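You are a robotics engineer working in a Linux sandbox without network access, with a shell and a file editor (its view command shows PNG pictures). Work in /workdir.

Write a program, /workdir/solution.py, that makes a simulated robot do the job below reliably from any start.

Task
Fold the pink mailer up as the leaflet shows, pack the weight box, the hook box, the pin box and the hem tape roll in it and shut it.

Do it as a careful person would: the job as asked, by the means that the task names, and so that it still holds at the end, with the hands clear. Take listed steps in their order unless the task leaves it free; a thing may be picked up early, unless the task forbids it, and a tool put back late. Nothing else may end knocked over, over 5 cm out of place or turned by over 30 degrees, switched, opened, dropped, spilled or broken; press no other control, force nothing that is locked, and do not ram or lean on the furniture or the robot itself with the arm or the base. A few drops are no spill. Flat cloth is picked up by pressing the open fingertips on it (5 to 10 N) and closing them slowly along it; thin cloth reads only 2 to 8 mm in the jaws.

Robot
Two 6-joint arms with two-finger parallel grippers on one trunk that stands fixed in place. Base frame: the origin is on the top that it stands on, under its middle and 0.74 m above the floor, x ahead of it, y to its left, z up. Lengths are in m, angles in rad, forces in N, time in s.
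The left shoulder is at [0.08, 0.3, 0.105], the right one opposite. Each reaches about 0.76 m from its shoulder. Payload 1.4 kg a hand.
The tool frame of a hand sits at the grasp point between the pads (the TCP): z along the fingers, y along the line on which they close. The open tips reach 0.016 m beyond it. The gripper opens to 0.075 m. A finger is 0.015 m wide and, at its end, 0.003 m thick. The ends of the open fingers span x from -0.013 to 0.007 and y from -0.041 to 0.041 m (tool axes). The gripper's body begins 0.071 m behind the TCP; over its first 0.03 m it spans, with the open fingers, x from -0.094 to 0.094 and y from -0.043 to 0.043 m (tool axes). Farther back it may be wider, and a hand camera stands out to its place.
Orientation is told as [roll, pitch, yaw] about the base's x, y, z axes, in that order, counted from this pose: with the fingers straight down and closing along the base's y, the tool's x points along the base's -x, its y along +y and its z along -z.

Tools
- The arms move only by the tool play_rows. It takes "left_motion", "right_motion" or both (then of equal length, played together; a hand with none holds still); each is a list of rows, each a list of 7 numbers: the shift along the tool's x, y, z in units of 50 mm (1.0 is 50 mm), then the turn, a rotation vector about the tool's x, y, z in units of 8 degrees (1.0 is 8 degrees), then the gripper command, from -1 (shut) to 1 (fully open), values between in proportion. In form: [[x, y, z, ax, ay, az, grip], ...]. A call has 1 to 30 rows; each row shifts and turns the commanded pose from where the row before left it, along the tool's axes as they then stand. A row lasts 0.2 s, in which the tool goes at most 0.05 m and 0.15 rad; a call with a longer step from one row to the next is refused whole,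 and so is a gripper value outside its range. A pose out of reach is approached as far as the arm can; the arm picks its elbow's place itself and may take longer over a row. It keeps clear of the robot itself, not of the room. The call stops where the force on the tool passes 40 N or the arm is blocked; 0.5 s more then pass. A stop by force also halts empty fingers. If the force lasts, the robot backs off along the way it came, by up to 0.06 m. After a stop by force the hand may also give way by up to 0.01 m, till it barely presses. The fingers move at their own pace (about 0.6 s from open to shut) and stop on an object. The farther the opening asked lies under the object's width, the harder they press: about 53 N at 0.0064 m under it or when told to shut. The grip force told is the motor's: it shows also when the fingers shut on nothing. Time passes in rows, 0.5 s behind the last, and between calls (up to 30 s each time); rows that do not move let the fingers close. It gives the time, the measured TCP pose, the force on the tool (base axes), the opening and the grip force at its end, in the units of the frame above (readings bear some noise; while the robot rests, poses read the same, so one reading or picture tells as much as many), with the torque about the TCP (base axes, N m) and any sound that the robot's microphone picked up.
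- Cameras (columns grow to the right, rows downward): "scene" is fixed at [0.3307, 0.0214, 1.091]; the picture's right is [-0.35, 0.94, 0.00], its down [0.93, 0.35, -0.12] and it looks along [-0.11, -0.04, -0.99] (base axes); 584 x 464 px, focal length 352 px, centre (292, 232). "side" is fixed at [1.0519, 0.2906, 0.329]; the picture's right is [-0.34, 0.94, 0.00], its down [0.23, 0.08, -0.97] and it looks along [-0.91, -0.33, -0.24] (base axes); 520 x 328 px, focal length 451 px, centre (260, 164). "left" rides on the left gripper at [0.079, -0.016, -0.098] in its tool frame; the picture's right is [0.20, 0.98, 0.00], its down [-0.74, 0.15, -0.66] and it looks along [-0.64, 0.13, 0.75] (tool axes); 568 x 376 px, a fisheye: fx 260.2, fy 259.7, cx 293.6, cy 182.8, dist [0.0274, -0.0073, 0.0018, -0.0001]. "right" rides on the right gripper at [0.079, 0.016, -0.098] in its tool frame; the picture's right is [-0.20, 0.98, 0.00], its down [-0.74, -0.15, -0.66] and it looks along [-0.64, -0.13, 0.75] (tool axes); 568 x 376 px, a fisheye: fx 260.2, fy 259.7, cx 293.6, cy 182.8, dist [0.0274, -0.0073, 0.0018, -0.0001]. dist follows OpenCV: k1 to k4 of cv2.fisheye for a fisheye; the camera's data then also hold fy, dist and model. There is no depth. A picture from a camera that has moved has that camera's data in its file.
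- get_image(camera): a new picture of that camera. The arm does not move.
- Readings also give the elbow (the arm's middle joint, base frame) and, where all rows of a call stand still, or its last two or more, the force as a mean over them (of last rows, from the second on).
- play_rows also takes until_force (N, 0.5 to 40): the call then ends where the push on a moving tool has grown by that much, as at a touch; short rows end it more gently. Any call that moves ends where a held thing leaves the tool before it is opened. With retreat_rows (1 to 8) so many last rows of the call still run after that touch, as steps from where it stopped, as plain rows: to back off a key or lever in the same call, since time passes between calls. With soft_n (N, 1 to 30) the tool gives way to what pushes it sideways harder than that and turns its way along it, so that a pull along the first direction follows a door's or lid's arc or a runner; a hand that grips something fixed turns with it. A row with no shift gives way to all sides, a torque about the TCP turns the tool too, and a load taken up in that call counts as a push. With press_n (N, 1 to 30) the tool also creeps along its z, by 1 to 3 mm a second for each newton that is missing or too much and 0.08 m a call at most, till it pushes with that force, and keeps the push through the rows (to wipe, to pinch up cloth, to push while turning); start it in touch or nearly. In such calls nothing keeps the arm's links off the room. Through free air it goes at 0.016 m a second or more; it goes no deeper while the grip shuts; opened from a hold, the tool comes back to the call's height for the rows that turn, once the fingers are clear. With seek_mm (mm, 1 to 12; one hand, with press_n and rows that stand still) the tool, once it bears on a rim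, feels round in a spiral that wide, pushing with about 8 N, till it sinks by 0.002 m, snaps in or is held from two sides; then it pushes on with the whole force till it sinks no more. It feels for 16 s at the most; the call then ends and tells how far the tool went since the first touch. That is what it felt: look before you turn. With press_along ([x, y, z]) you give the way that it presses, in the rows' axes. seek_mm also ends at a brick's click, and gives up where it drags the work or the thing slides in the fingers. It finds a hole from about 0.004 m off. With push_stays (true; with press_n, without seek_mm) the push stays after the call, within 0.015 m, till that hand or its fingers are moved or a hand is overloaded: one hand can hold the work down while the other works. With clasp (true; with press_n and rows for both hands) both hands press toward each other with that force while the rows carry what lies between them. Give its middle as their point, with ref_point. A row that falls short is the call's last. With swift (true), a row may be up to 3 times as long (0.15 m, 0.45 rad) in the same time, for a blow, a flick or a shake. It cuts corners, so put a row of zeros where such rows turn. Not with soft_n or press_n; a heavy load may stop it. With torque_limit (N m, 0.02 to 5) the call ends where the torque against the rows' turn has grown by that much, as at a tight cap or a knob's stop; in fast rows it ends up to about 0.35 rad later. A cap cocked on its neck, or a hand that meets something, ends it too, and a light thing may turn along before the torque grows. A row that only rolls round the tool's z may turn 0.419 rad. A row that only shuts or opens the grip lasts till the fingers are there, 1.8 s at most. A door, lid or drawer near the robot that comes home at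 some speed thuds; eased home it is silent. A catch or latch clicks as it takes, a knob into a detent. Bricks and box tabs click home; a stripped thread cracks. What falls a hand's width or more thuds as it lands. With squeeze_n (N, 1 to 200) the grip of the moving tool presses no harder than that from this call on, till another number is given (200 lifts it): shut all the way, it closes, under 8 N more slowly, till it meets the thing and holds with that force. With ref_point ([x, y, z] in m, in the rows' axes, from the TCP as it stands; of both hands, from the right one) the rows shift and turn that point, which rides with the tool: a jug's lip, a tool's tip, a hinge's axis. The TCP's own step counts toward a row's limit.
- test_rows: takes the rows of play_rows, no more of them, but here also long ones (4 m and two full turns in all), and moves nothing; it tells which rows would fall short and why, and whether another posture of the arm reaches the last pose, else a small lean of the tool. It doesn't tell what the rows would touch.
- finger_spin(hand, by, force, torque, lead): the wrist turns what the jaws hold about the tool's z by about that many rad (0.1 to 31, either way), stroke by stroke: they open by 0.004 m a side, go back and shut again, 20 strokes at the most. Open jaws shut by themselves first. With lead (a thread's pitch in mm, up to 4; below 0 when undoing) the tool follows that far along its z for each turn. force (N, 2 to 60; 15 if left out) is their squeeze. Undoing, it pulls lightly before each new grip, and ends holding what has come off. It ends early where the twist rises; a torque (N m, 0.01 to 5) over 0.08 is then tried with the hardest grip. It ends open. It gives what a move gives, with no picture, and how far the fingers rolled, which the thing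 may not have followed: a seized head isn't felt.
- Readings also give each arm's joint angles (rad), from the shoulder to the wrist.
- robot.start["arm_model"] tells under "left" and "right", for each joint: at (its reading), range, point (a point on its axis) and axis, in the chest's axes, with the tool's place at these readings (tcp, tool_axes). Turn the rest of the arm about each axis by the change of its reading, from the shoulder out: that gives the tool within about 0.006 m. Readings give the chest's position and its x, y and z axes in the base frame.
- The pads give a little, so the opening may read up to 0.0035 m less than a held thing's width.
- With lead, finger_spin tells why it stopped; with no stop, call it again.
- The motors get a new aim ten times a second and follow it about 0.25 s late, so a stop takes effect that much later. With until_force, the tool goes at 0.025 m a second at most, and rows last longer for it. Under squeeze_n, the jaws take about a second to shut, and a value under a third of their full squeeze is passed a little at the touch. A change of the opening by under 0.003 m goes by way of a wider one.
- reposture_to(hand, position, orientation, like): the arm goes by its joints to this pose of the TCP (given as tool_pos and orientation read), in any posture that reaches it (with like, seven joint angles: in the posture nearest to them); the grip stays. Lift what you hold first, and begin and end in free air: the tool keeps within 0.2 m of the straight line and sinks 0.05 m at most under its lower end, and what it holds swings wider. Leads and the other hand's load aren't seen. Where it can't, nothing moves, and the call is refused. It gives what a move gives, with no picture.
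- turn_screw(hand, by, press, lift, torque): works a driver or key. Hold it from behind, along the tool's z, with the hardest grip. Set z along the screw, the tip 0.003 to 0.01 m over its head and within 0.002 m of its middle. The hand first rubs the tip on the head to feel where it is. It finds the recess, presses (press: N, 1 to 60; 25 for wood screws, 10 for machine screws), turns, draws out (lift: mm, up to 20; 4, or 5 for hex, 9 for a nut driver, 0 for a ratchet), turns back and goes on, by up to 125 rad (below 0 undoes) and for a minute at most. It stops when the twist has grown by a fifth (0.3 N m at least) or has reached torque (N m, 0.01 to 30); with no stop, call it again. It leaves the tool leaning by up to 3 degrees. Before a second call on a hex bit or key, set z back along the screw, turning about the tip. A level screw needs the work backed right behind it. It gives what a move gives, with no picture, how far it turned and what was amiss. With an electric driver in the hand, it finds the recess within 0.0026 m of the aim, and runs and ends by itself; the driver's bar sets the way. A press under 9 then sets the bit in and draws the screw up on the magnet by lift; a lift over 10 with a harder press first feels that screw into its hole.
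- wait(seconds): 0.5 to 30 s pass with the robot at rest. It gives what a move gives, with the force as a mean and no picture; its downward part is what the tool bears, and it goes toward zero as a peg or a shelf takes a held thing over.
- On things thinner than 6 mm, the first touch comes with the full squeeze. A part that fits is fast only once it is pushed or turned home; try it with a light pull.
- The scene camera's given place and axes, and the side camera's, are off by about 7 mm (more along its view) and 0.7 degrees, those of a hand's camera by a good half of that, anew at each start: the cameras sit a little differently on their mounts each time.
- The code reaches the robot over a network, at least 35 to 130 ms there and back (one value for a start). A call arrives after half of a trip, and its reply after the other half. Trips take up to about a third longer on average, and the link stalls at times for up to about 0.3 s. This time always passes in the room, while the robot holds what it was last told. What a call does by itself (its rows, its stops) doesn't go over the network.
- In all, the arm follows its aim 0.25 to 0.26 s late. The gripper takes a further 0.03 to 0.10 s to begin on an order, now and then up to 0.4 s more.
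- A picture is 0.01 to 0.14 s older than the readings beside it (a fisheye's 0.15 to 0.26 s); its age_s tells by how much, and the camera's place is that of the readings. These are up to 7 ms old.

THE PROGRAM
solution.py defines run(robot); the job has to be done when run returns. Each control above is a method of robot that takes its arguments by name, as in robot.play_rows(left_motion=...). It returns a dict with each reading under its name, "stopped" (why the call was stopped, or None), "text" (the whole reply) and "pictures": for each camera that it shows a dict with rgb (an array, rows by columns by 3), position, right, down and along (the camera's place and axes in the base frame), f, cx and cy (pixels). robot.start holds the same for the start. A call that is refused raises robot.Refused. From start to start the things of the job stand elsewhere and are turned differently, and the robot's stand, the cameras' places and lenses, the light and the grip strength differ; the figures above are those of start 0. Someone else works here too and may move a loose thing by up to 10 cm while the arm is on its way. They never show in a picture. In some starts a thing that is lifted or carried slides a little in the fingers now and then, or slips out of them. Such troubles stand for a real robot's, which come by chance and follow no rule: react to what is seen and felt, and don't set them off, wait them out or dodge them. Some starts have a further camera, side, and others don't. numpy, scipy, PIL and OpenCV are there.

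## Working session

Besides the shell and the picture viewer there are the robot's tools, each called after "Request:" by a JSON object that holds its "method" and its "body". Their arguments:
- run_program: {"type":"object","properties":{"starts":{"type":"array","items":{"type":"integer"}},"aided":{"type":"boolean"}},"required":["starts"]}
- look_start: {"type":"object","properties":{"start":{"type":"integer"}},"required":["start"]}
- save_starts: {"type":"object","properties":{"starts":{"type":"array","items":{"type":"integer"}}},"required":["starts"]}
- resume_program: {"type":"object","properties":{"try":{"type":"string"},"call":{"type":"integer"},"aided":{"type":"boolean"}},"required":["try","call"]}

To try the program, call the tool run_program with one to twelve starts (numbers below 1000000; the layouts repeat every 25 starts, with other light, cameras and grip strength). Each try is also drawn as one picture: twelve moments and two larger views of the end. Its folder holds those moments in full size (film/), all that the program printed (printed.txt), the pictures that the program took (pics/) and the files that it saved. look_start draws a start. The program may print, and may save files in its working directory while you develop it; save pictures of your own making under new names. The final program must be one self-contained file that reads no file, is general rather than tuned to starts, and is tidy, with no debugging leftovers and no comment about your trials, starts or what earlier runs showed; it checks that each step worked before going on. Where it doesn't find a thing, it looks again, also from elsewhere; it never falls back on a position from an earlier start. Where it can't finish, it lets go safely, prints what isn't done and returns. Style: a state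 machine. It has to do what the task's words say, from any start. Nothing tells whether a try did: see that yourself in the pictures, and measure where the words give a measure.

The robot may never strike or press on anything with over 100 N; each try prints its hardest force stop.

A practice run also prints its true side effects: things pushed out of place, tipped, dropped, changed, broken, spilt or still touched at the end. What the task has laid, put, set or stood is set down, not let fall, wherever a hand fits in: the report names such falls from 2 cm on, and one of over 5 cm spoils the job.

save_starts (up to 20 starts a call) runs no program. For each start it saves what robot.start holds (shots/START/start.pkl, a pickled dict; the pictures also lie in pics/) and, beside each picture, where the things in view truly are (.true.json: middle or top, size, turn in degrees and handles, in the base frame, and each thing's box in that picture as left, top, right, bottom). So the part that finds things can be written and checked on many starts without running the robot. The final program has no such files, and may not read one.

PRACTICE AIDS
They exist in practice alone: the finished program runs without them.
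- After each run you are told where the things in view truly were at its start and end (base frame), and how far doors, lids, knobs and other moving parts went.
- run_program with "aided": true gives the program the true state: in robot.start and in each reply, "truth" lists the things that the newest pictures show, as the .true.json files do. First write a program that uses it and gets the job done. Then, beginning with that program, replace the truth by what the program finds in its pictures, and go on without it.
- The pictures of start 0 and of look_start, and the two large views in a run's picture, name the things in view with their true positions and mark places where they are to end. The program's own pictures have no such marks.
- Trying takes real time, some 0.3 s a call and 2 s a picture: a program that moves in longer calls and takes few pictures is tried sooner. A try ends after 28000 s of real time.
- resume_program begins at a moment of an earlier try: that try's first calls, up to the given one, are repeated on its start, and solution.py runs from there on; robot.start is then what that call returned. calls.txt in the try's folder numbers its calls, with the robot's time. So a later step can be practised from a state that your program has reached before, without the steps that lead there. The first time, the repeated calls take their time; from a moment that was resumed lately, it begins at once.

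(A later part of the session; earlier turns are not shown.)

View /workdir/pics/a.png

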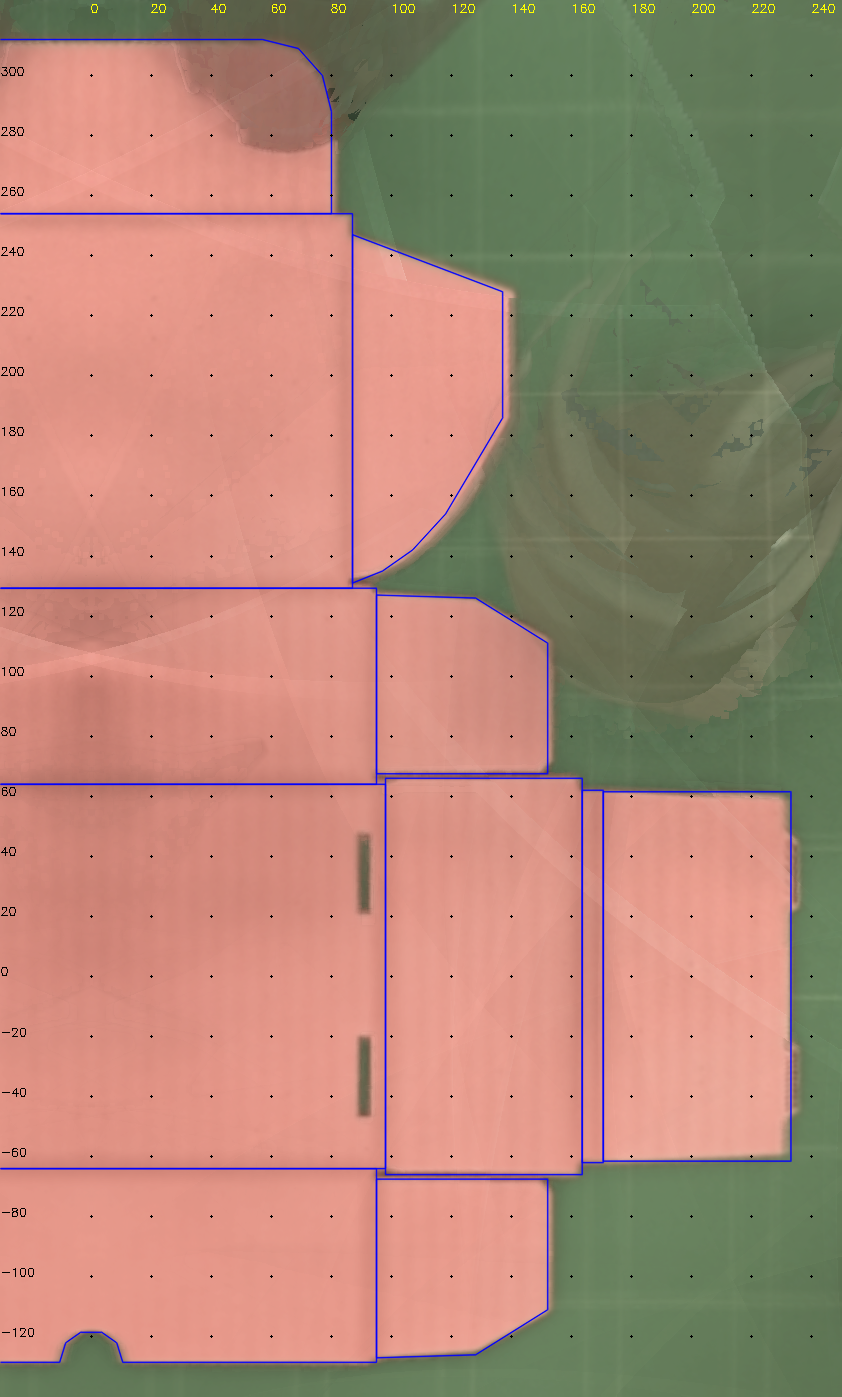

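```bash
cd /workdir; ls -la src; wc -l src/*.py
```

```text
total 336
drwxr-xr-x 2 agent agent   4096 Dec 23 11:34 .
drwxr-xr-x 9 agent agent   4096 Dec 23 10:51 ..
-rw-r--r-- 1 agent agent   2497 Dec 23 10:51 a_geometry.py
-rw-r--r-- 1 agent agent   5292 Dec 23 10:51 b_arm.py
-rw-r--r-- 1 agent agent   4010 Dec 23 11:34 c_mailer.py
-rw-r--r-- 1 agent agent 272086 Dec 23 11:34 calib.pkl
-rw-r--r-- 1 agent agent   7995 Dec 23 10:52 d_motion.py
-rw-r--r-- 1 agent agent   2206 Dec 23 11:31 dev_rig.py
-rw-r--r-- 1 agent agent   2518 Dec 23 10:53 fake.py
-rwxr-xr-x 1 agent agent    115 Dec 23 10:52 mk.sh
-rwxr-xr-x 1 agent agent    163 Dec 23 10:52 o.sh
-rw-r--r-- 1 agent agent      0 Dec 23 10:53 out.txt
-rw-r--r-- 1 agent agent    903 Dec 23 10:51 t.py
-rw-r--r-- 1 agent agent   4593 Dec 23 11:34 v0.py
-rw-r--r-- 1 agent agent    693 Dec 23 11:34 v1.py
-rw-r--r-- 1 agent agent   1029 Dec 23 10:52 x1.py
   98 src/a_geometry.py
  111 src/b_arm.py
   93 src/c_mailer.py
  170 src/d_motion.py
   41 src/dev_rig.py
   36 src/fake.py
   13 src/t.py
   70 src/v0.py
    9 src/v1.py
   15 src/x1.py
  656 total
```

```bash
cd /workdir/src; cat a_geometry.py b_arm.py c_mailer.py
```

```text
"""Fold the pink mailer, pack the four sewing notions into it and shut it.

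Lengths are in millimetres and converted only where the robot is called.
"""
import cv2
import numpy as np
from scipy.spatial.transform import Rotation

SIDES = ('left', 'right')
OTHER = {'left': 'right', 'right': 'left'}
EX, EY, EZ = np.eye(3)
DOWN = np.diag([-1.0, 1.0, -1.0])


class Trouble(Exception):
    """A step could not be carried out."""


# ---------------------------------------------------------------- geometry

def vec(*values):
    return np.array(values, float)


def unit(v):
    v = np.asarray(v, float)
    return v / np.linalg.norm(v)


def sind(degrees):
    return np.sin(np.radians(degrees))


def cosd(degrees):
    return np.cos(np.radians(degrees))


def wrap(degrees):
    return (degrees + 180) % 360 - 180


def turn(rotation_vector):
    return cv2.Rodrigues(np.asarray(rotation_vector, float))[0]


def turn_vector(matrix):
    return Rotation.from_matrix(matrix).as_rotvec()


def about(axis, degrees):
    return turn(np.asarray(axis, float) * np.radians(degrees))


def about_axis(index, radians):
    """Rotations about the x, y or z axis for an array of angles."""
    radians = np.asarray(radians, float)
    i, j = (index + 1) % 3, (index + 2) % 3
    out = np.zeros(radians.shape + (3, 3))
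    out[..., index, index] = 1
    out[..., i, i] = out[..., j, j] = np.cos(radians)
    out[..., j, i] = np.sin(radians)
    out[..., i, j] = -np.sin(radians)
    return out


def lean(heading, tilt, camera):
    """Tool axes with the fingers tilted from straight down toward a heading.

    Before the tilt, the hand's camera stands out toward the heading `camera`.
    """
    return about([sind(heading), -cosd(heading), 0], tilt) @ about(EZ, camera + 180) @ DOWN


class Frame:
    """A rigid placement: axes R and origin p."""

    def __init__(self, R=np.eye(3), p=(0, 0, 0)):
        self.R, self.p = np.array(R, float), np.array(p, float)

    @staticmethod
    def flat(x, y, yaw):
        return Frame(about(EZ, yaw), (x, y, 0))

    @property
    def yaw(self):
        return np.degrees(np.arctan2(self.R[1, 0], self.R[0, 0]))

    def __call__(self, points):
        return np.asarray(points, float) @ self.R.T + self.p

    def __matmul__(self, other):
        return Frame(self.R @ other.R, self(other.p))

    def inverse(self):
        return Frame(self.R.T, -self.R.T @ self.p)

    def local(self, points):
        return (np.asarray(points, float) - self.p) @ self.R


# ---------------------------------------------------------------- the arms
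# Joints: heading, shoulder, elbow, wrist pitch, wrist yaw, roll.

BASE = {'left': vec(60, 300, 0), 'right': vec(60, -300, 0)}
MIRROR = {'left': -1, 'right': 1}
SHOULDER = vec(20, 0, 105)
UPPER_ARM = 264.0
FOREARM = vec(-60, 0, 245)
WRIST = 74.0
HAND = vec(44, 0, 166)
LOW = vec(-2.5, -1.53, 0.04, -1.535, -1.535, -2.059)
HIGH = vec(2.5, 2.05, 3.05, 1.535, 1.535, 2.059)
FULL_GAP = 75.0
TIP = vec(-1, 0, 16)
POST_RADIUS = 32.0


def link_frames(side, joints):
    """Axes and origins of turret, upper arm, forearm, wrist and tool."""
    q = np.atleast_2d(joints)
    turret = about_axis(2, q[:, 0])
    upper, fore, wrist = (turret @ about_axis(1, q[:, 1:k].sum(1)) for k in (2, 3, 4))
    tool = wrist @ about_axis(0, q[:, 4]) @ about_axis(2, q[:, 5])
    shoulder = BASE[side] + turret @ SHOULDER
    elbow = shoulder + upper[:, :, 2] * UPPER_ARM
    pitch = elbow + fore @ FOREARM
    tcp = pitch + wrist[:, :, 2] * WRIST + tool @ HAND
    return [(turret, shoulder), (upper, shoulder), (fore, elbow), (wrist, pitch), (tool, tcp)]


def tool_frame(side, joints):
    R, p = link_frames(side, joints)[-1]
    return Frame(R[0], p[0])


def solve_joints(side, R, p):
    """Joints for tool poses, and how far (rad) each posture is inside the limits."""
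    R, p = np.reshape(R, (-1, 3, 3)), np.reshape(p, (-1, 3))
    centre = p - R @ HAND - BASE[side]
    heading = np.arctan2(centre[:, 1], centre[:, 0])
    local = about_axis(2, -heading) @ R
    pitch = np.arctan2(local[:, 0, 2], local[:, 2, 2])
    pitch = (pitch + 1) % (2 * np.pi) - 1
    yaw = -np.arcsin(np.clip(local[:, 1, 2], -1, 1))
    rest = about_axis(0, -yaw) @ about_axis(1, -pitch) @ local
    roll = np.arctan2(rest[:, 1, 0], rest[:, 0, 0])
    out = np.hypot(centre[:, 0], centre[:, 1]) - WRIST * np.sin(pitch) - SHOULDER[0]
    up = centre[:, 2] - WRIST * np.cos(pitch) - SHOULDER[2]
    fore = np.linalg.norm(FOREARM)
    cosine = (out ** 2 + up ** 2 - UPPER_ARM ** 2 - fore ** 2) / (2 * UPPER_ARM * fore)
    bend = np.arccos(np.clip(cosine, -1, 1))
    shoulder = np.arctan2(out, up) - np.arctan2(fore * np.sin(bend), UPPER_ARM + fore * np.cos(bend))
    elbow = bend + np.arctan2(-FOREARM[0], FOREARM[2])
    q = np.column_stack([heading, shoulder, elbow, pitch - shoulder - elbow, yaw, roll])
    room = np.minimum(q - LOW, HIGH - q).min(1)
    return q, np.minimum(room, 2 * (0.97 - cosine))


def finger_balls():
    balls = []
    for z, thick, back in ((13, 4, -8), (7, 5, -12), (0, 6, -19), (-8, 7, -27), (-17, 10, -36),
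                           (-28, 14, -47), (-41, 19, -60), (-56, 26, -82)):
        r = thick / 2
        count = int(np.ceil((7 - back - thick) / max(1.3 * thick, 9))) + 1
        balls += [(x, r, z, r) for x in np.linspace(back + r, 7 - r, count)]
    return np.array(balls + [(-86, 9, -65, 9), (-86, 20, -65, 9), (-1, 20, -65, 8)], float)


FINGER = finger_balls()
PALM = np.array([(x, y, -83, 14) for x in (-81, -56, -31, -7) for y in (-30, 0, 30)]
                + [(-44, 0, -115, 31), (-44, 0, -148, 32), (-82, 0, -108, 17)], float)
CAMERA = np.array([(x, 0.12 * x + 5, -118, 8) for x in (-2, 14, 30, 46, 62)] + [(86, 17, -110, 19)], float)
LINKS = [np.array(balls, float) for balls in (
    [(-20, 0, -80, 40), (-15, 0, -40, 40), (0, 18, 0, 38), (0, -18, 0, 38)],
    [(0, 0, z, 36) for z in (45, 90, 135, 180, 222)] + [(0, 16, 264, 38), (0, -16, 264, 38)],
    [(-40, 0, 25, 40)] + [(-60, 0, z, 33) for z in (60, 105, 150, 195)] + [(-60, 12, 245, 35), (-60, -12, 245, 35)],
    [(-20, 0, 35, 34), (-45, 0, 74, 35), (-5, 0, 70, 33)])]
FINGER_COUNT = 2 * len(FINGER)
HAND_COUNT = FINGER_COUNT + len(PALM) + len(CAMERA)
RADII = np.concatenate([part[:, 3] for part in [FINGER, FINGER, PALM, CAMERA] + LINKS])
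TURRET = slice(HAND_COUNT, HAND_COUNT + len(LINKS[0]) + len(LINKS[1]))


def arm_balls(side, joints, gaps):
    """Centres of the balls that stand for an arm, for each posture."""
    frames = link_frames(side, joints)
    count = len(frames[0][0])
    finger = FINGER[:, :3] + np.broadcast_to(gaps, count)[:, None, None] / 2 * EY
    fixed = np.vstack([PALM[:, :3], CAMERA[:, :3] * [1, MIRROR[side], 1]])
    hand = np.concatenate([finger, finger * [1, -1, 1], np.broadcast_to(fixed, (count,) + fixed.shape)], 1)
    parts = [hand] + [link[:, :3] for link in LINKS]
    return np.concatenate([part @ R.transpose(0, 2, 1) + p[:, None]
                           for part, (R, p) in zip(parts, frames[-1:] + frames[:-1])], 1)


def ball_gaps(a, a_radii, b, b_radii):
    """The least gap between two sets of balls, for each posture."""
    square = (a ** 2).sum(-1)[..., :, None] + (b ** 2).sum(-1)[..., None, :] - 2 * a @ np.swapaxes(b, -1, -2)
    return (np.sqrt(np.maximum(square, 0)) - a_radii[:, None] - b_radii).min((-1, -2))


def robot_gaps(balls, other_balls=None):
    """The least gap to the camera post, the arm's own turret and the other arm."""
    post = (np.hypot(balls[..., 0], balls[..., 1]) - RADII - POST_RADIUS).min(-1)
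    own = ball_gaps(balls[:, :HAND_COUNT], RADII[:HAND_COUNT], balls[:, TURRET], RADII[TURRET])
    gaps = np.minimum(post, own)
    if other_balls is not None:
        gaps = np.minimum(gaps, ball_gaps(balls, RADII, other_balls, RADII))
    return gaps


# ---------------------------------------------------------------- the mailer
# Its frame: the origin under the floor's middle, x along the front wall, y toward the lid.

CARD = 3.0
HALF_LENGTH, HALF_WIDTH = 98.0, 64.0
EAR_HINGE, WING_HINGE = 95.0, 87.0
TOP_HINGE, INNER_HINGE, FLAP_END = 163.5, 170.5, 233.0
LID_HINGE, TUCK_HINGE = 129.3, 254.0
END = {'left': -1, 'right': 1}


class Panel:
    """A piece of card: its outline on the flat blank and the crease that carries it."""

    def __init__(self, outline, parent=None, hinge=(0, 0), outward=(1, 0)):
        self.outline = np.column_stack([np.array(outline, float), np.full(len(outline), CARD / 2)])
        self.parent = parent
        self.hinge = vec(*hinge, CARD / 2)
        self.outward = vec(*outward, 0)
        self.axis = np.cross(self.outward, EZ)
        self.low, self.high = self.outline.min(0) - EZ * CARD / 2, self.outline.max(0) + EZ * CARD / 2


def rectangle(x0, x1, y0, y1):
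    return [(x0, y0), (x1, y0), (x1, y1), (x0, y1)]


def symmetric(half):
    return half + [(-x, y) for x, y in reversed(half)]


def cut_blank():
    panels = {
        'floor': Panel(rectangle(-HALF_LENGTH, HALF_LENGTH, -HALF_WIDTH, HALF_WIDTH)),
        'front wall': Panel(symmetric([(EAR_HINGE, -HALF_WIDTH), (EAR_HINGE, -128.5), (10.5, -128.5), (8.5, -122),
                                       (3.5, -118.5)]), 'floor', (0, -HALF_WIDTH), (0, -1)),
        'back wall': Panel(rectangle(-EAR_HINGE, EAR_HINGE, HALF_WIDTH, LID_HINGE),
                           'floor', (0, HALF_WIDTH), (0, 1)),
        'lid': Panel(rectangle(-WING_HINGE, WING_HINGE, LID_HINGE, TUCK_HINGE),
                     'back wall', (0, LID_HINGE), (0, 1)),
        'tuck flap': Panel(symmetric([(80, TUCK_HINGE), (80, 288), (77, 300), (69, 309), (57, 312)]),
                           'lid', (0, TUCK_HINGE), (0, 1)),
    }
    ear = [(EAR_HINGE, 67.5), (152, 67.5), (152, 111), (128, 126), (EAR_HINGE, 127)]
    wing = [(WING_HINGE, 131), (97, 135), (107, 142), (118, 154), (137, 186), (137, 228), (WING_HINGE, 247)]
    for side, s in END.items():
        def add(name, outline, parent, hinge):
            panels[f'{side} {name}'] = Panel([(s * x, y) for x, y in outline], parent, (s * hinge, 0), (s, 0))
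        add('front ear', [(x, -y) for x, y in ear], 'front wall', EAR_HINGE)
        add('back ear', ear, 'back wall', EAR_HINGE)
        add('outer wall', rectangle(HALF_LENGTH, TOP_HINGE, -66, 66), 'floor', HALF_LENGTH)
        add('wall top', rectangle(TOP_HINGE, INNER_HINGE, -62, 62), f'{side} outer wall', TOP_HINGE)
        add('inner wall', rectangle(INNER_HINGE, FLAP_END, -61.5, 61.5), f'{side} wall top', INNER_HINGE)
        add('lid wing', wing, 'lid', WING_HINGE)
    return panels


PANELS = cut_blank()
CREASES = list(PANELS)[1:]


class Mailer:
    """Where the mailer lies and how far (degrees) each crease is folded."""

    def __init__(self, frame, angles=None):
        self.frame = frame
        self.angles = {**dict.fromkeys(CREASES, 0.0), **(angles or {})}

    def folded(self, angles):
        return Mailer(self.frame, {**self.angles, **angles})

    def panel_frames(self):
        """For each panel, the placement that takes its flat outline to where it is."""
        frames = {'floor': self.frame}
        for name in CREASES:
            panel = PANELS[name]
            R = about(panel.axis, self.angles[name])
            frames[name] = frames[panel.parent] @ Frame(R, panel.hinge - R @ panel.hinge)
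        return frames

    def blocks(self):
        return [(frame, PANELS[name].low, PANELS[name].high) for name, frame in self.panel_frames().items()]


def block_gaps(balls, radii, blocks):
    """The least gap between balls and blocks (placement, low corner, high corner)."""
    gaps = np.full(balls.shape[:-1], np.inf)
    for frame, low, high in blocks:
        local = frame.local(balls)
        gaps = np.minimum(gaps, np.linalg.norm(local - np.clip(local, low, high), axis=-1))
    return (gaps - radii).min(-1)
```

```bash
cd /workdir/src; cat d_motion.py dev_rig.py mk.sh fake.py o.sh v0.py
```

```text
# ---------------------------------------------------------------- moving

ROW_TURN = 0.14
FAST = 40.0


def rows_between(start, end, step):
    """Poses that lead from one tool pose to another, at most `step` apart."""
    spin = turn_vector(start.R.T @ end.R)
    count = max(1, int(np.ceil(max(np.linalg.norm(end.p - start.p) / step, np.linalg.norm(spin) / ROW_TURN))))
    return [Frame(start.R @ turn(spin * k), start.p + (end.p - start.p) * k)
            for k in np.arange(1, count + 1) / count]


def joint_line(a, b, step=0.07):
    return np.linspace(a, b, int(np.abs(b - a).max() / step) + 2)


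class Rig:
    """The two arms: what they read, what they were told, and how to get them somewhere."""

    def __init__(self, robot):
        self.robot = robot
        self.reply = robot.start
        self.told = {side: self.read(side) for side in SIDES}
        self.told_gap = {side: min(FULL_GAP, self.gap(side)) for side in SIDES}
        self.random = np.random.default_rng(0)

    def read(self, side):
        R = Rotation.from_euler('xyz', self.reply[f'{side}_orientation']).as_matrix() @ DOWN
        return Frame(R, 1000 * np.array(self.reply[f'{side}_tool_pos']))

    def gap(self, side):
        return 1000 * self.reply[f'{side}_finger_gap']

    def force(self, side):
        return np.array(self.reply[f'{side}_wrist_force'])

    def joints(self, side):
        j, m = self.reply[f'{side}_joint angles'], MIRROR[side]
        return vec(m * j[0], j[1], j[3], j[4], m * (j[5] - np.pi / 2), m * j[6])

    def balls(self, side):
        return arm_balls(side, self.joints(side), self.gap(side))

    def call(self, name, **arguments):
        try:
            return getattr(self.robot, name)(**arguments)
        except self.robot.Refused as refusal:
            raise Trouble(f'{name} was refused: {refusal}')

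    def rest(self, seconds=0.5):
        self.reply = self.call('wait', seconds=seconds)

    def rows(self, side, way):
        """Dense (pose, gap) rows for waypoints (pose, gap, step); None keeps what was told."""
        pose, gap, rows = self.told[side], self.told_gap[side], []
        for goal, goal_gap, step in way:
            goal = pose if goal is None else goal
            goal_gap = gap if goal_gap is None else goal_gap
            poses = rows_between(pose, goal, step)
            rows += list(zip(poses, np.linspace(gap, goal_gap, len(poses) + 1)[1:]))
            pose, gap = goal, goal_gap
        return rows

    def play(self, rows, **options):
        """Play dense rows for one hand or both. Returns why they were cut short, if they were."""
        count = max(map(len, rows.values()))
        rows = {side: some + some[-1:] * (count - len(some)) for side, some in rows.items()}
        for first in range(0, count, 30):
            motions = {}
            for side, some in rows.items():
                pose, motion = self.told[side], []
                for goal, gap in some[first:first + 30]:
                    shift, spin = pose.local(goal.p) / 50, np.degrees(turn_vector(pose.R.T @ goal.R)) / 8
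                    motion.append([*map(float, shift), *map(float, spin), float(np.clip(2 * gap / FULL_GAP - 1, -1, 1))])
                    pose = goal
                motions[f'{side}_motion'] = motion
                self.told[side], self.told_gap[side] = pose, gap
            self.reply = self.call('play_rows', **motions, **options)
            short = [f'{key}: {value}' for key, value in self.reply.items() if 'out of reach' in key]
            why = self.reply['stopped'] or (short[0] if short else None)
            if why:
                for side in rows:
                    self.told[side] = self.read(side)
                return why
        return None

    def move(self, side, way, **options):
        why = self.play({side: self.rows(side, way)}, **options)
        if why:
            raise Trouble(f'the {side} arm was stopped: {why}')

    def clearance(self, side, joints, gap, blocks, other=None):
        """Gaps to the table and the things on it, and to the robot, for each posture."""
        balls = arm_balls(side, joints, gap)
        moving = np.r_[0:HAND_COUNT, HAND_COUNT + len(LINKS[0]):len(RADII)]
        table = (balls[:, moving, 2] - RADII[moving]).min(-1)
        things = np.minimum(table, block_gaps(balls[:, moving], RADII[moving], blocks))
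        return things, robot_gaps(balls, self.balls(OTHER[side]) if other is None else other)

    def route(self, side, start, goal, gap, blocks, margin=18.0):
        """Postures that lead through free air from one posture to another."""
        ends = self.clearance(side, np.array([start, goal]), gap, blocks)

        def free(a, b):
            q = joint_line(a, b)
            away = [np.abs(q - end).max(1) * 120 for end in (start, goal)]
            for gaps, at_ends, wanted in zip(self.clearance(side, q, gap, blocks), ends, (margin, 25.0)):
                if (gaps < np.minimum(wanted, np.minimum(at_ends[0] + away[0] / 3, at_ends[1] + away[1] / 3) - 2)).any():
                    return False
            return True

        def shifted(q, shifts):
            pose = tool_frame(side, q)
            moved, room = solve_joints(side, [pose.R] * len(shifts), pose.p + np.array(shifts))
            return list(np.clip(moved, LOW + 0.03, HIGH - 0.03)[room > -0.3])

        if free(start, goal):
            return [start, goal]
        trees = []
        for end in (start, goal):
            back = -tool_frame(side, end).R[:, 2]
            ways = [way * reach for reach in (40, 90, 150) for way in (EZ, back, unit(EZ + back))]
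            trees.append([[end]] + [[end, q] for q in shifted(end, ways) if free(end, q)])

        def length(chain):
            return np.abs(np.diff(chain, axis=0)).max(1).sum()

        for chain in sorted((a + b[::-1] for a in trees[0] for b in trees[1]), key=length)[1:40]:
            if all(free(a, b) for a, b in zip(chain, chain[1:])):
                return chain
        for attempt in range(300):
            via = start + (goal - start) * self.random.uniform(size=6) + self.random.normal(size=6) * 0.35
            via = np.clip(via - vec(0, 0.25, 0.2, 0, 0, 0), LOW + 0.1, HIGH - 0.1)
            via[2] = max(via[2], 0.7)
            if min(gaps[0] for gaps in self.clearance(side, via, gap, blocks)) < 25:
                continue
            reached = []
            for tree in trees:
                nearest = sorted(tree, key=lambda chain: np.abs(chain[-1] - via).max())[:3]
                reached.append(next((chain + [via] for chain in nearest if free(chain[-1], via)), None))
                if reached[-1]:
                    tree.append(reached[-1])
            if all(reached):
                return reached[0] + reached[1][-2::-1]
        raise Trouble(f'no free way for the {side} arm')

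    def travel_rows(self, side, goal, gap, blocks, margin=18.0):
        (start, end), room = solve_joints(side, [self.told[side].R, goal.R], [self.told[side].p, goal.p])
        if room[1] < 0:
            raise Trouble(f'a pose is out of the {side} arm\'s reach')
        widest = max(gap, self.told_gap[side])
        chain = self.route(side, np.clip(start, LOW + 0.01, HIGH - 0.01), end, widest, blocks, margin)
        poses, last = [], self.told[side]
        for a, b in zip(chain, chain[1:]):
            fine = [tool_frame(side, q) for q in joint_line(a, b, 0.015)]
            for here, ahead in zip(fine, fine[1:] + [None]):
                if (ahead is None or np.linalg.norm(ahead.p - last.p) > FAST
                        or np.linalg.norm(turn_vector(last.R.T @ ahead.R)) > ROW_TURN):
                    poses += rows_between(last, here, FAST)
                    last = here
        return [(pose, gap) for pose in poses]

    def travel(self, side, goal, gap, blocks, margin=18.0):
        why = self.play({side: self.travel_rows(side, goal, gap, blocks, margin)})
        if why:
            raise Trouble(f'the {side} arm was stopped on its way: {why}')


import pickle, builtins, time
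_out = open('out.txt', 'w')
def print(*a, **k):
    builtins.print(*a, **k, file=_out, flush=True)
np.set_printoptions(precision=1, suppress=True, linewidth=200)
LOG = []
SHORT = {n: ''.join(w[0] for w in n.split()) if n != 'lid' else 'lid' for n in CREASES}
class Spy:
    """Wraps the robot: logs every call and keeps the newest truth."""
    def __init__(self, robot):
        self.robot, self.start, self.Refused = robot, robot.start, robot.Refused
        self.n = 0; self.angles = dict.fromkeys(CREASES, 0.0); self.things = {}; self.fresh = set(); self.last = robot.start
        self.take(robot.start); LOG.append(dict(n=0, name='start', r=robot.start))
    def take(self, r):
        self.fresh = set()
        for t in r.get('truth') or []:
            self.things[t['name']] = t
            if t['name'].startswith('pink') and 'now' in t: self.angles[t['name'][12:]] = t['now']; self.fresh.add(t['name'][12:])
    def __getattr__(self, name):
        def call(**kw):
            r = getattr(self.robot, name)(**kw); self.n += 1; self.take(r)
            if 'left_tool_pos' in r: self.last = r
            LOG.append(dict(n=self.n, name=name, kw=kw, r=r, last=self.last, angles=dict(self.angles), fresh=set(self.fresh)))
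            odd = [k + ': ' + str(r[k])[:150] for k in r if not (k.startswith(('left_', 'right_', 'chest')) or 'joints allow' in k or k in ('text', 't', 'truth', 'pictures', 'stopped', 'stops so far', 'arm_model', 'taken'))]
            if r.get('stopped') or odd: print('   !', self.n, r.get('stopped'), odd)
            return r
        return call
    def mailer(self):
        t = self.things['pink mailer']
        return Mailer(Frame.flat(t['centre'][0] * 1e3, t['centre'][1] * 1e3, t['yaw']), self.angles)
    def tell(self, tag=''):
        t = self.things.get('pink mailer')
        if t: print(f'  [{self.n} t={self.last["t"]:.0f}] {tag}', [round(v * 1e3) for v in t['centre']], t['yaw'], 'tilt', t['tilt'], ' '.join(f'{SHORT[k]}={v:.0f}' for k, v in self.angles.items() if abs(v) > 1.5 and k in self.fresh))
def run(robot):
    spy = Spy(robot)
    try:
        main(spy)
    finally:
        pickle.dump(LOG, open('log.pkl', 'wb'))
#!/bin/bash
cd /workdir/src; cat [a-z]_*.py dev_rig.py "$@" > ../solution.py; python3 -m py_compile ../solution.py
"""Kinematic stand-in for the robot, to dry-run solution.py offline."""
import pickle,sys,numpy as np
exec(open('/workdir/solution.py').read())
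import sys; _out=sys.stdout
class Fake:
    class Refused(Exception): pass
    def __init__(self,start):
        self.start=start; self.r=dict(start); rig=Rig(self); self.T={s:rig.read(s) for s in SIDES}; self.r['stopped']=None
    def put(self,s,T,gap):
        q,room=solve_joints(s,T.R,T.p); q=q[0]; m=MIRROR[s]
        if room[0]<0: print('   FAKE: out of reach',s,np.round(q,2).tolist())
        self.T[s]=T; self.r[s+'_tool_pos']=list(T.p/1e3); self.r[s+'_orientation']=list(Rotation.from_matrix(T.R@DOWN).as_euler('xyz'))
        self.r[s+'_joint angles']=[m*q[0],q[1],0,q[2],q[3],m*q[4]+np.pi/2,m*q[5]]; self.r[s+'_finger_gap']=gap/1e3
    def play_rows(self,left_motion=None,right_motion=None,**kw):
        n=len(left_motion or right_motion); worst=1e9; low=1e9
        for k in range(n):
            for s,m in (('left',left_motion),('right',right_motion)):
                if m:
                    r=np.array(m[k]); assert np.linalg.norm(r[:3])<=1 and np.linalg.norm(r[3:6])*np.radians(8)<=.15
                    self.put(s,self.T[s]@Frame(turn(r[3:6]*np.radians(8)),r[:3]*50),(r[6]+1)*37.5)
            rig=Rig.__new__(Rig); rig.reply=self.r; b={s:rig.balls(s) for s in SIDES}
            worst=min(worst,robot_gaps(b['left'],b['right'])[0],robot_gaps(b['right'])[0])
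            low=min(low,*[(b[s][0,FINGER_COUNT:HAND_COUNT,2]-RADII[FINGER_COUNT:HAND_COUNT]).min() for s in SIDES])
        if worst<20 or low<8: print('   FAKE: robot gap %.0f, table gap %.0f'%(worst,low))
        self.r['t']+=n*.2+.6; self.r=dict(self.r); return self.r
    def wait(self,seconds): self.r['t']+=seconds; return self.r
    def get_image(self,camera): return dict(pictures={camera:self.start['pictures'][camera]},truth=self.r.get('truth'))
def load_start(arg):
    import json,glob
    if ':' in arg:
        d,n=arg.split(':'); L=pickle.load(open(glob.glob(f'/workdir/runs/{d}*/log.pkl')[0],'rb')); e=[e for e in L if e['n']==int(n)][0]
        return {**L[0]['r'],**e['last'],'pictures':L[0]['r']['pictures']}
    s=pickle.load(open(f'/workdir/shots/{arg}/start.pkl','rb')); s['truth']=sum([json.load(open(f))['things'] for f in glob.glob(f'/workdir/shots/{arg}/pics/*.true.json')],[]); return s
if __name__=='__main__':
    for a in sys.argv[1:]:
        f=Fake(load_start(a)); t=time.time(); main(Spy(f)); print('robot time',round(f.r['t']),'cpu',round(time.time()-t,1))
#!/bin/bash
# print out.txt of the newest n runs
for d in $(ls -d /workdir/runs/* | sort -V | tail -${1:-1}); do echo $d; cat $d/out.txt | cut -c1-${2:-230}; done
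for f in ('a_geometry','b_arm','c_mailer'): exec(open(f+'.py').read())
import pickle,glob
from scipy.ndimage import map_coordinates
np.set_printoptions(precision=1,suppress=True,linewidth=200)
class Cam:
    def __init__(s,p):
        s.rgb=p['rgb']; R=np.column_stack([p['right'],p['down'],p['along']]); s.T=Frame(Rotation.from_matrix(R).as_matrix(),1e3*np.array(p['position']))
        s.f=vec(p['f'],p.get('fy',p['f'])); s.c=vec(p['cx'],p['cy']); s.k=p['dist'] if p.get('model')=='fisheye' else None
        x=np.log(s.rgb.astype('f4')+8); s.pink=cv2.GaussianBlur(np.clip(x[...,0]+x[...,2]-2*x[...,1],-.3,.35)*(1),(0,0),.6); s.dark=s.rgb.max(2)<85
        s.pink[s.dark&(s.pink>0)]=0
    def proj(s,X,T=None):
        L=(T or s.T).local(X)
        if s.k is None: return L[...,:2]/L[...,2:]*s.f+s.c
        r=np.hypot(L[...,0],L[...,1])+1e-9; t=np.arctan2(r,L[...,2]); d=t*(1+sum(k*t**(2*i+2) for i,k in enumerate(s.k)))
        return L[...,:2]*(d/r)[...,None]*s.f+s.c
def samp(im,uv,cval=np.nan): return map_coordinates(im,[uv[...,1],uv[...,0]],order=1,cval=cval)
def outline_samples():
    from matplotlib.path import Path
def inside(P):
    m=np.zeros(len(P),bool)
    for p in PANELS.values():
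        c=p.outline[:,:2].astype('f4'); m|=np.array([cv2.pointPolygonTest(c,(float(x),float(y)),False)>=0 for x,y in P[:,:2]])
    return m
S=[];N=[]
for p in PANELS.values():
    o=p.outline; mid=o.mean(0)
    for a,b in zip(o,np.roll(o,-1,0)):
        L=np.linalg.norm(b-a); n=np.cross(b-a,EZ)/L; n*=np.sign(n@(a-mid)); k=max(1,int(L/4))
        for t in (np.arange(k)+.5)/k: S.append(a+(b-a)*t); N.append(n)
S=np.array(S);N=np.array(N); keep=~inside(S+N*5)&~inside(S+N*2); S=S[keep];N=N[keep]
for sx in (1,-1):
    for sy in (1,-1):
        for y in np.arange(23,45,3): S=np.vstack([S,[88.5*sx,y*sy,1.5],[93*sx,y*sy,1.5]]); N=np.vstack([N,[sx,0,0],[-sx,0,0]])
        for k in range(3): S=np.vstack([S,[90.7*sx,20.5*sy,1.5],[90.7*sx,47*sy,1.5]]); N=np.vstack([N,[0,sy,0],[0,-sy,0]])
def fit(c,F):
    X=F(S); Nw=N@F.R.T; T=c.T; best=None
    if c.k is not None:
        blur=cv2.GaussianBlur(c.pink,(0,0),3)
        for a in np.arange(-8,8.1,1.5):
          for b in np.arange(-8,8.1,1.5):
            for r in (-4,0,4):
                U=T@Frame(turn(np.radians([a,b,r]))); sc=np.nansum(samp(blur,c.proj(X-Nw*6,U))-samp(blur,c.proj(X+Nw*6,U)))
                if best is None or sc>best[0]: best=(sc,U)
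        T=best[1]
    for rng in (14,10,7,5,4,3,3,3):
        up=np.sign(((T.p-X)*Nw).sum(1))[:,None]*-1.5*EZ; Y=X+up
        uv=c.proj(Y,T); tt=c.proj(Y+np.cross(Nw,EZ),T)-uv; n=tt[:,::-1]*[1,-1]; n/=np.linalg.norm(n,axis=1)[:,None]; n*=np.sign(((c.proj(Y+Nw,T)-uv)*n).sum(1))[:,None]
        d=np.arange(-rng,rng+.01,.25); P=uv[:,None]+d[:,None]*n[:,None]
        g=np.nan_to_num(samp(c.pink,P-1.2*n[:,None])-samp(c.pink,P+1.2*n[:,None])); g*=samp(cv2.dilate(c.dark.astype('u1'),np.ones((3,3))).astype('f4'),P+4*n[:,None],1)<.5
        w=np.maximum(g-g.max(1,keepdims=True)*.7,0)*(np.abs(d-d[g.argmax(1)][:,None])<2); e=(w*d).sum(1)/(w.sum(1)+1e-9); ok=g.max(1)>.15
        G=np.stack([((c.proj(Y+v*.1,T)-uv)*n).sum(1)*10 for v in np.eye(3)],1)
        J=-np.c_[G,np.cross(Y-T.p,G)]; x=np.zeros(6)
        for it in range(5):
            wt=ok/(1+((e-J@x)/(rng/5))**2); x=np.linalg.solve(J.T@(J*wt[:,None])+np.diag([1/15**2]*3+[1/.1**2]*3),J.T@(wt*e))
        T=Frame(turn(x[3:])@T.R,T.p+x[:3])
    r=(e-J@x)[ok]; return T,np.median(np.abs(r)),ok.sum()
if __name__=='__main__':
    F=Frame.flat(233.3,35.4,45); u,v=np.meshgrid(np.arange(-250,250,.333),np.arange(325,-140,-.333)); W=F(np.stack([u,v,0*u+3],-1)); acc=0;ws=0; out={}
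    for run in ('020_start4','020_start29'):
        for e in pickle.load(open(f'../runs/{run}/log.pkl','rb')):
            if e['name']!='get_image': continue
            s=e['kw']['camera']; c=Cam(e['r']['pictures'][s]); T,r,n=fit(c,F)
            out.setdefault((run,s),[]).append((e['last'],c.T.R,c.T.p,T.R,T.p,r,n))
            if s=='scene': continue
            D=T@c.T.inverse(); tcp=np.array(e['last'][s+'_tool_pos'])*1e3
            print(run[4:],s,n,round(r,2),'tcp err',D(tcp)-tcp,'rot',np.degrees(turn_vector(D.R)))
            uv=c.proj(W,T).astype('f4'); im=cv2.remap(c.rgb,uv[...,0],uv[...,1],cv2.INTER_CUBIC).astype('f4'); d=T.p-W; w=(d[...,2]/np.linalg.norm(d,axis=-1)**2*200)**6
            w=w*cv2.erode((im.max(2)>75).astype('u1'),np.ones((5,5)))*(r<.8); acc=acc+im*w[...,None]; ws=ws+w
    pickle.dump(out,open('calib.pkl','wb'))
    im=(acc/(ws[...,None]+1e-9))[...,::-1].astype('u1').copy(); cv2.imwrite('../pics/ortho.png',im)
```

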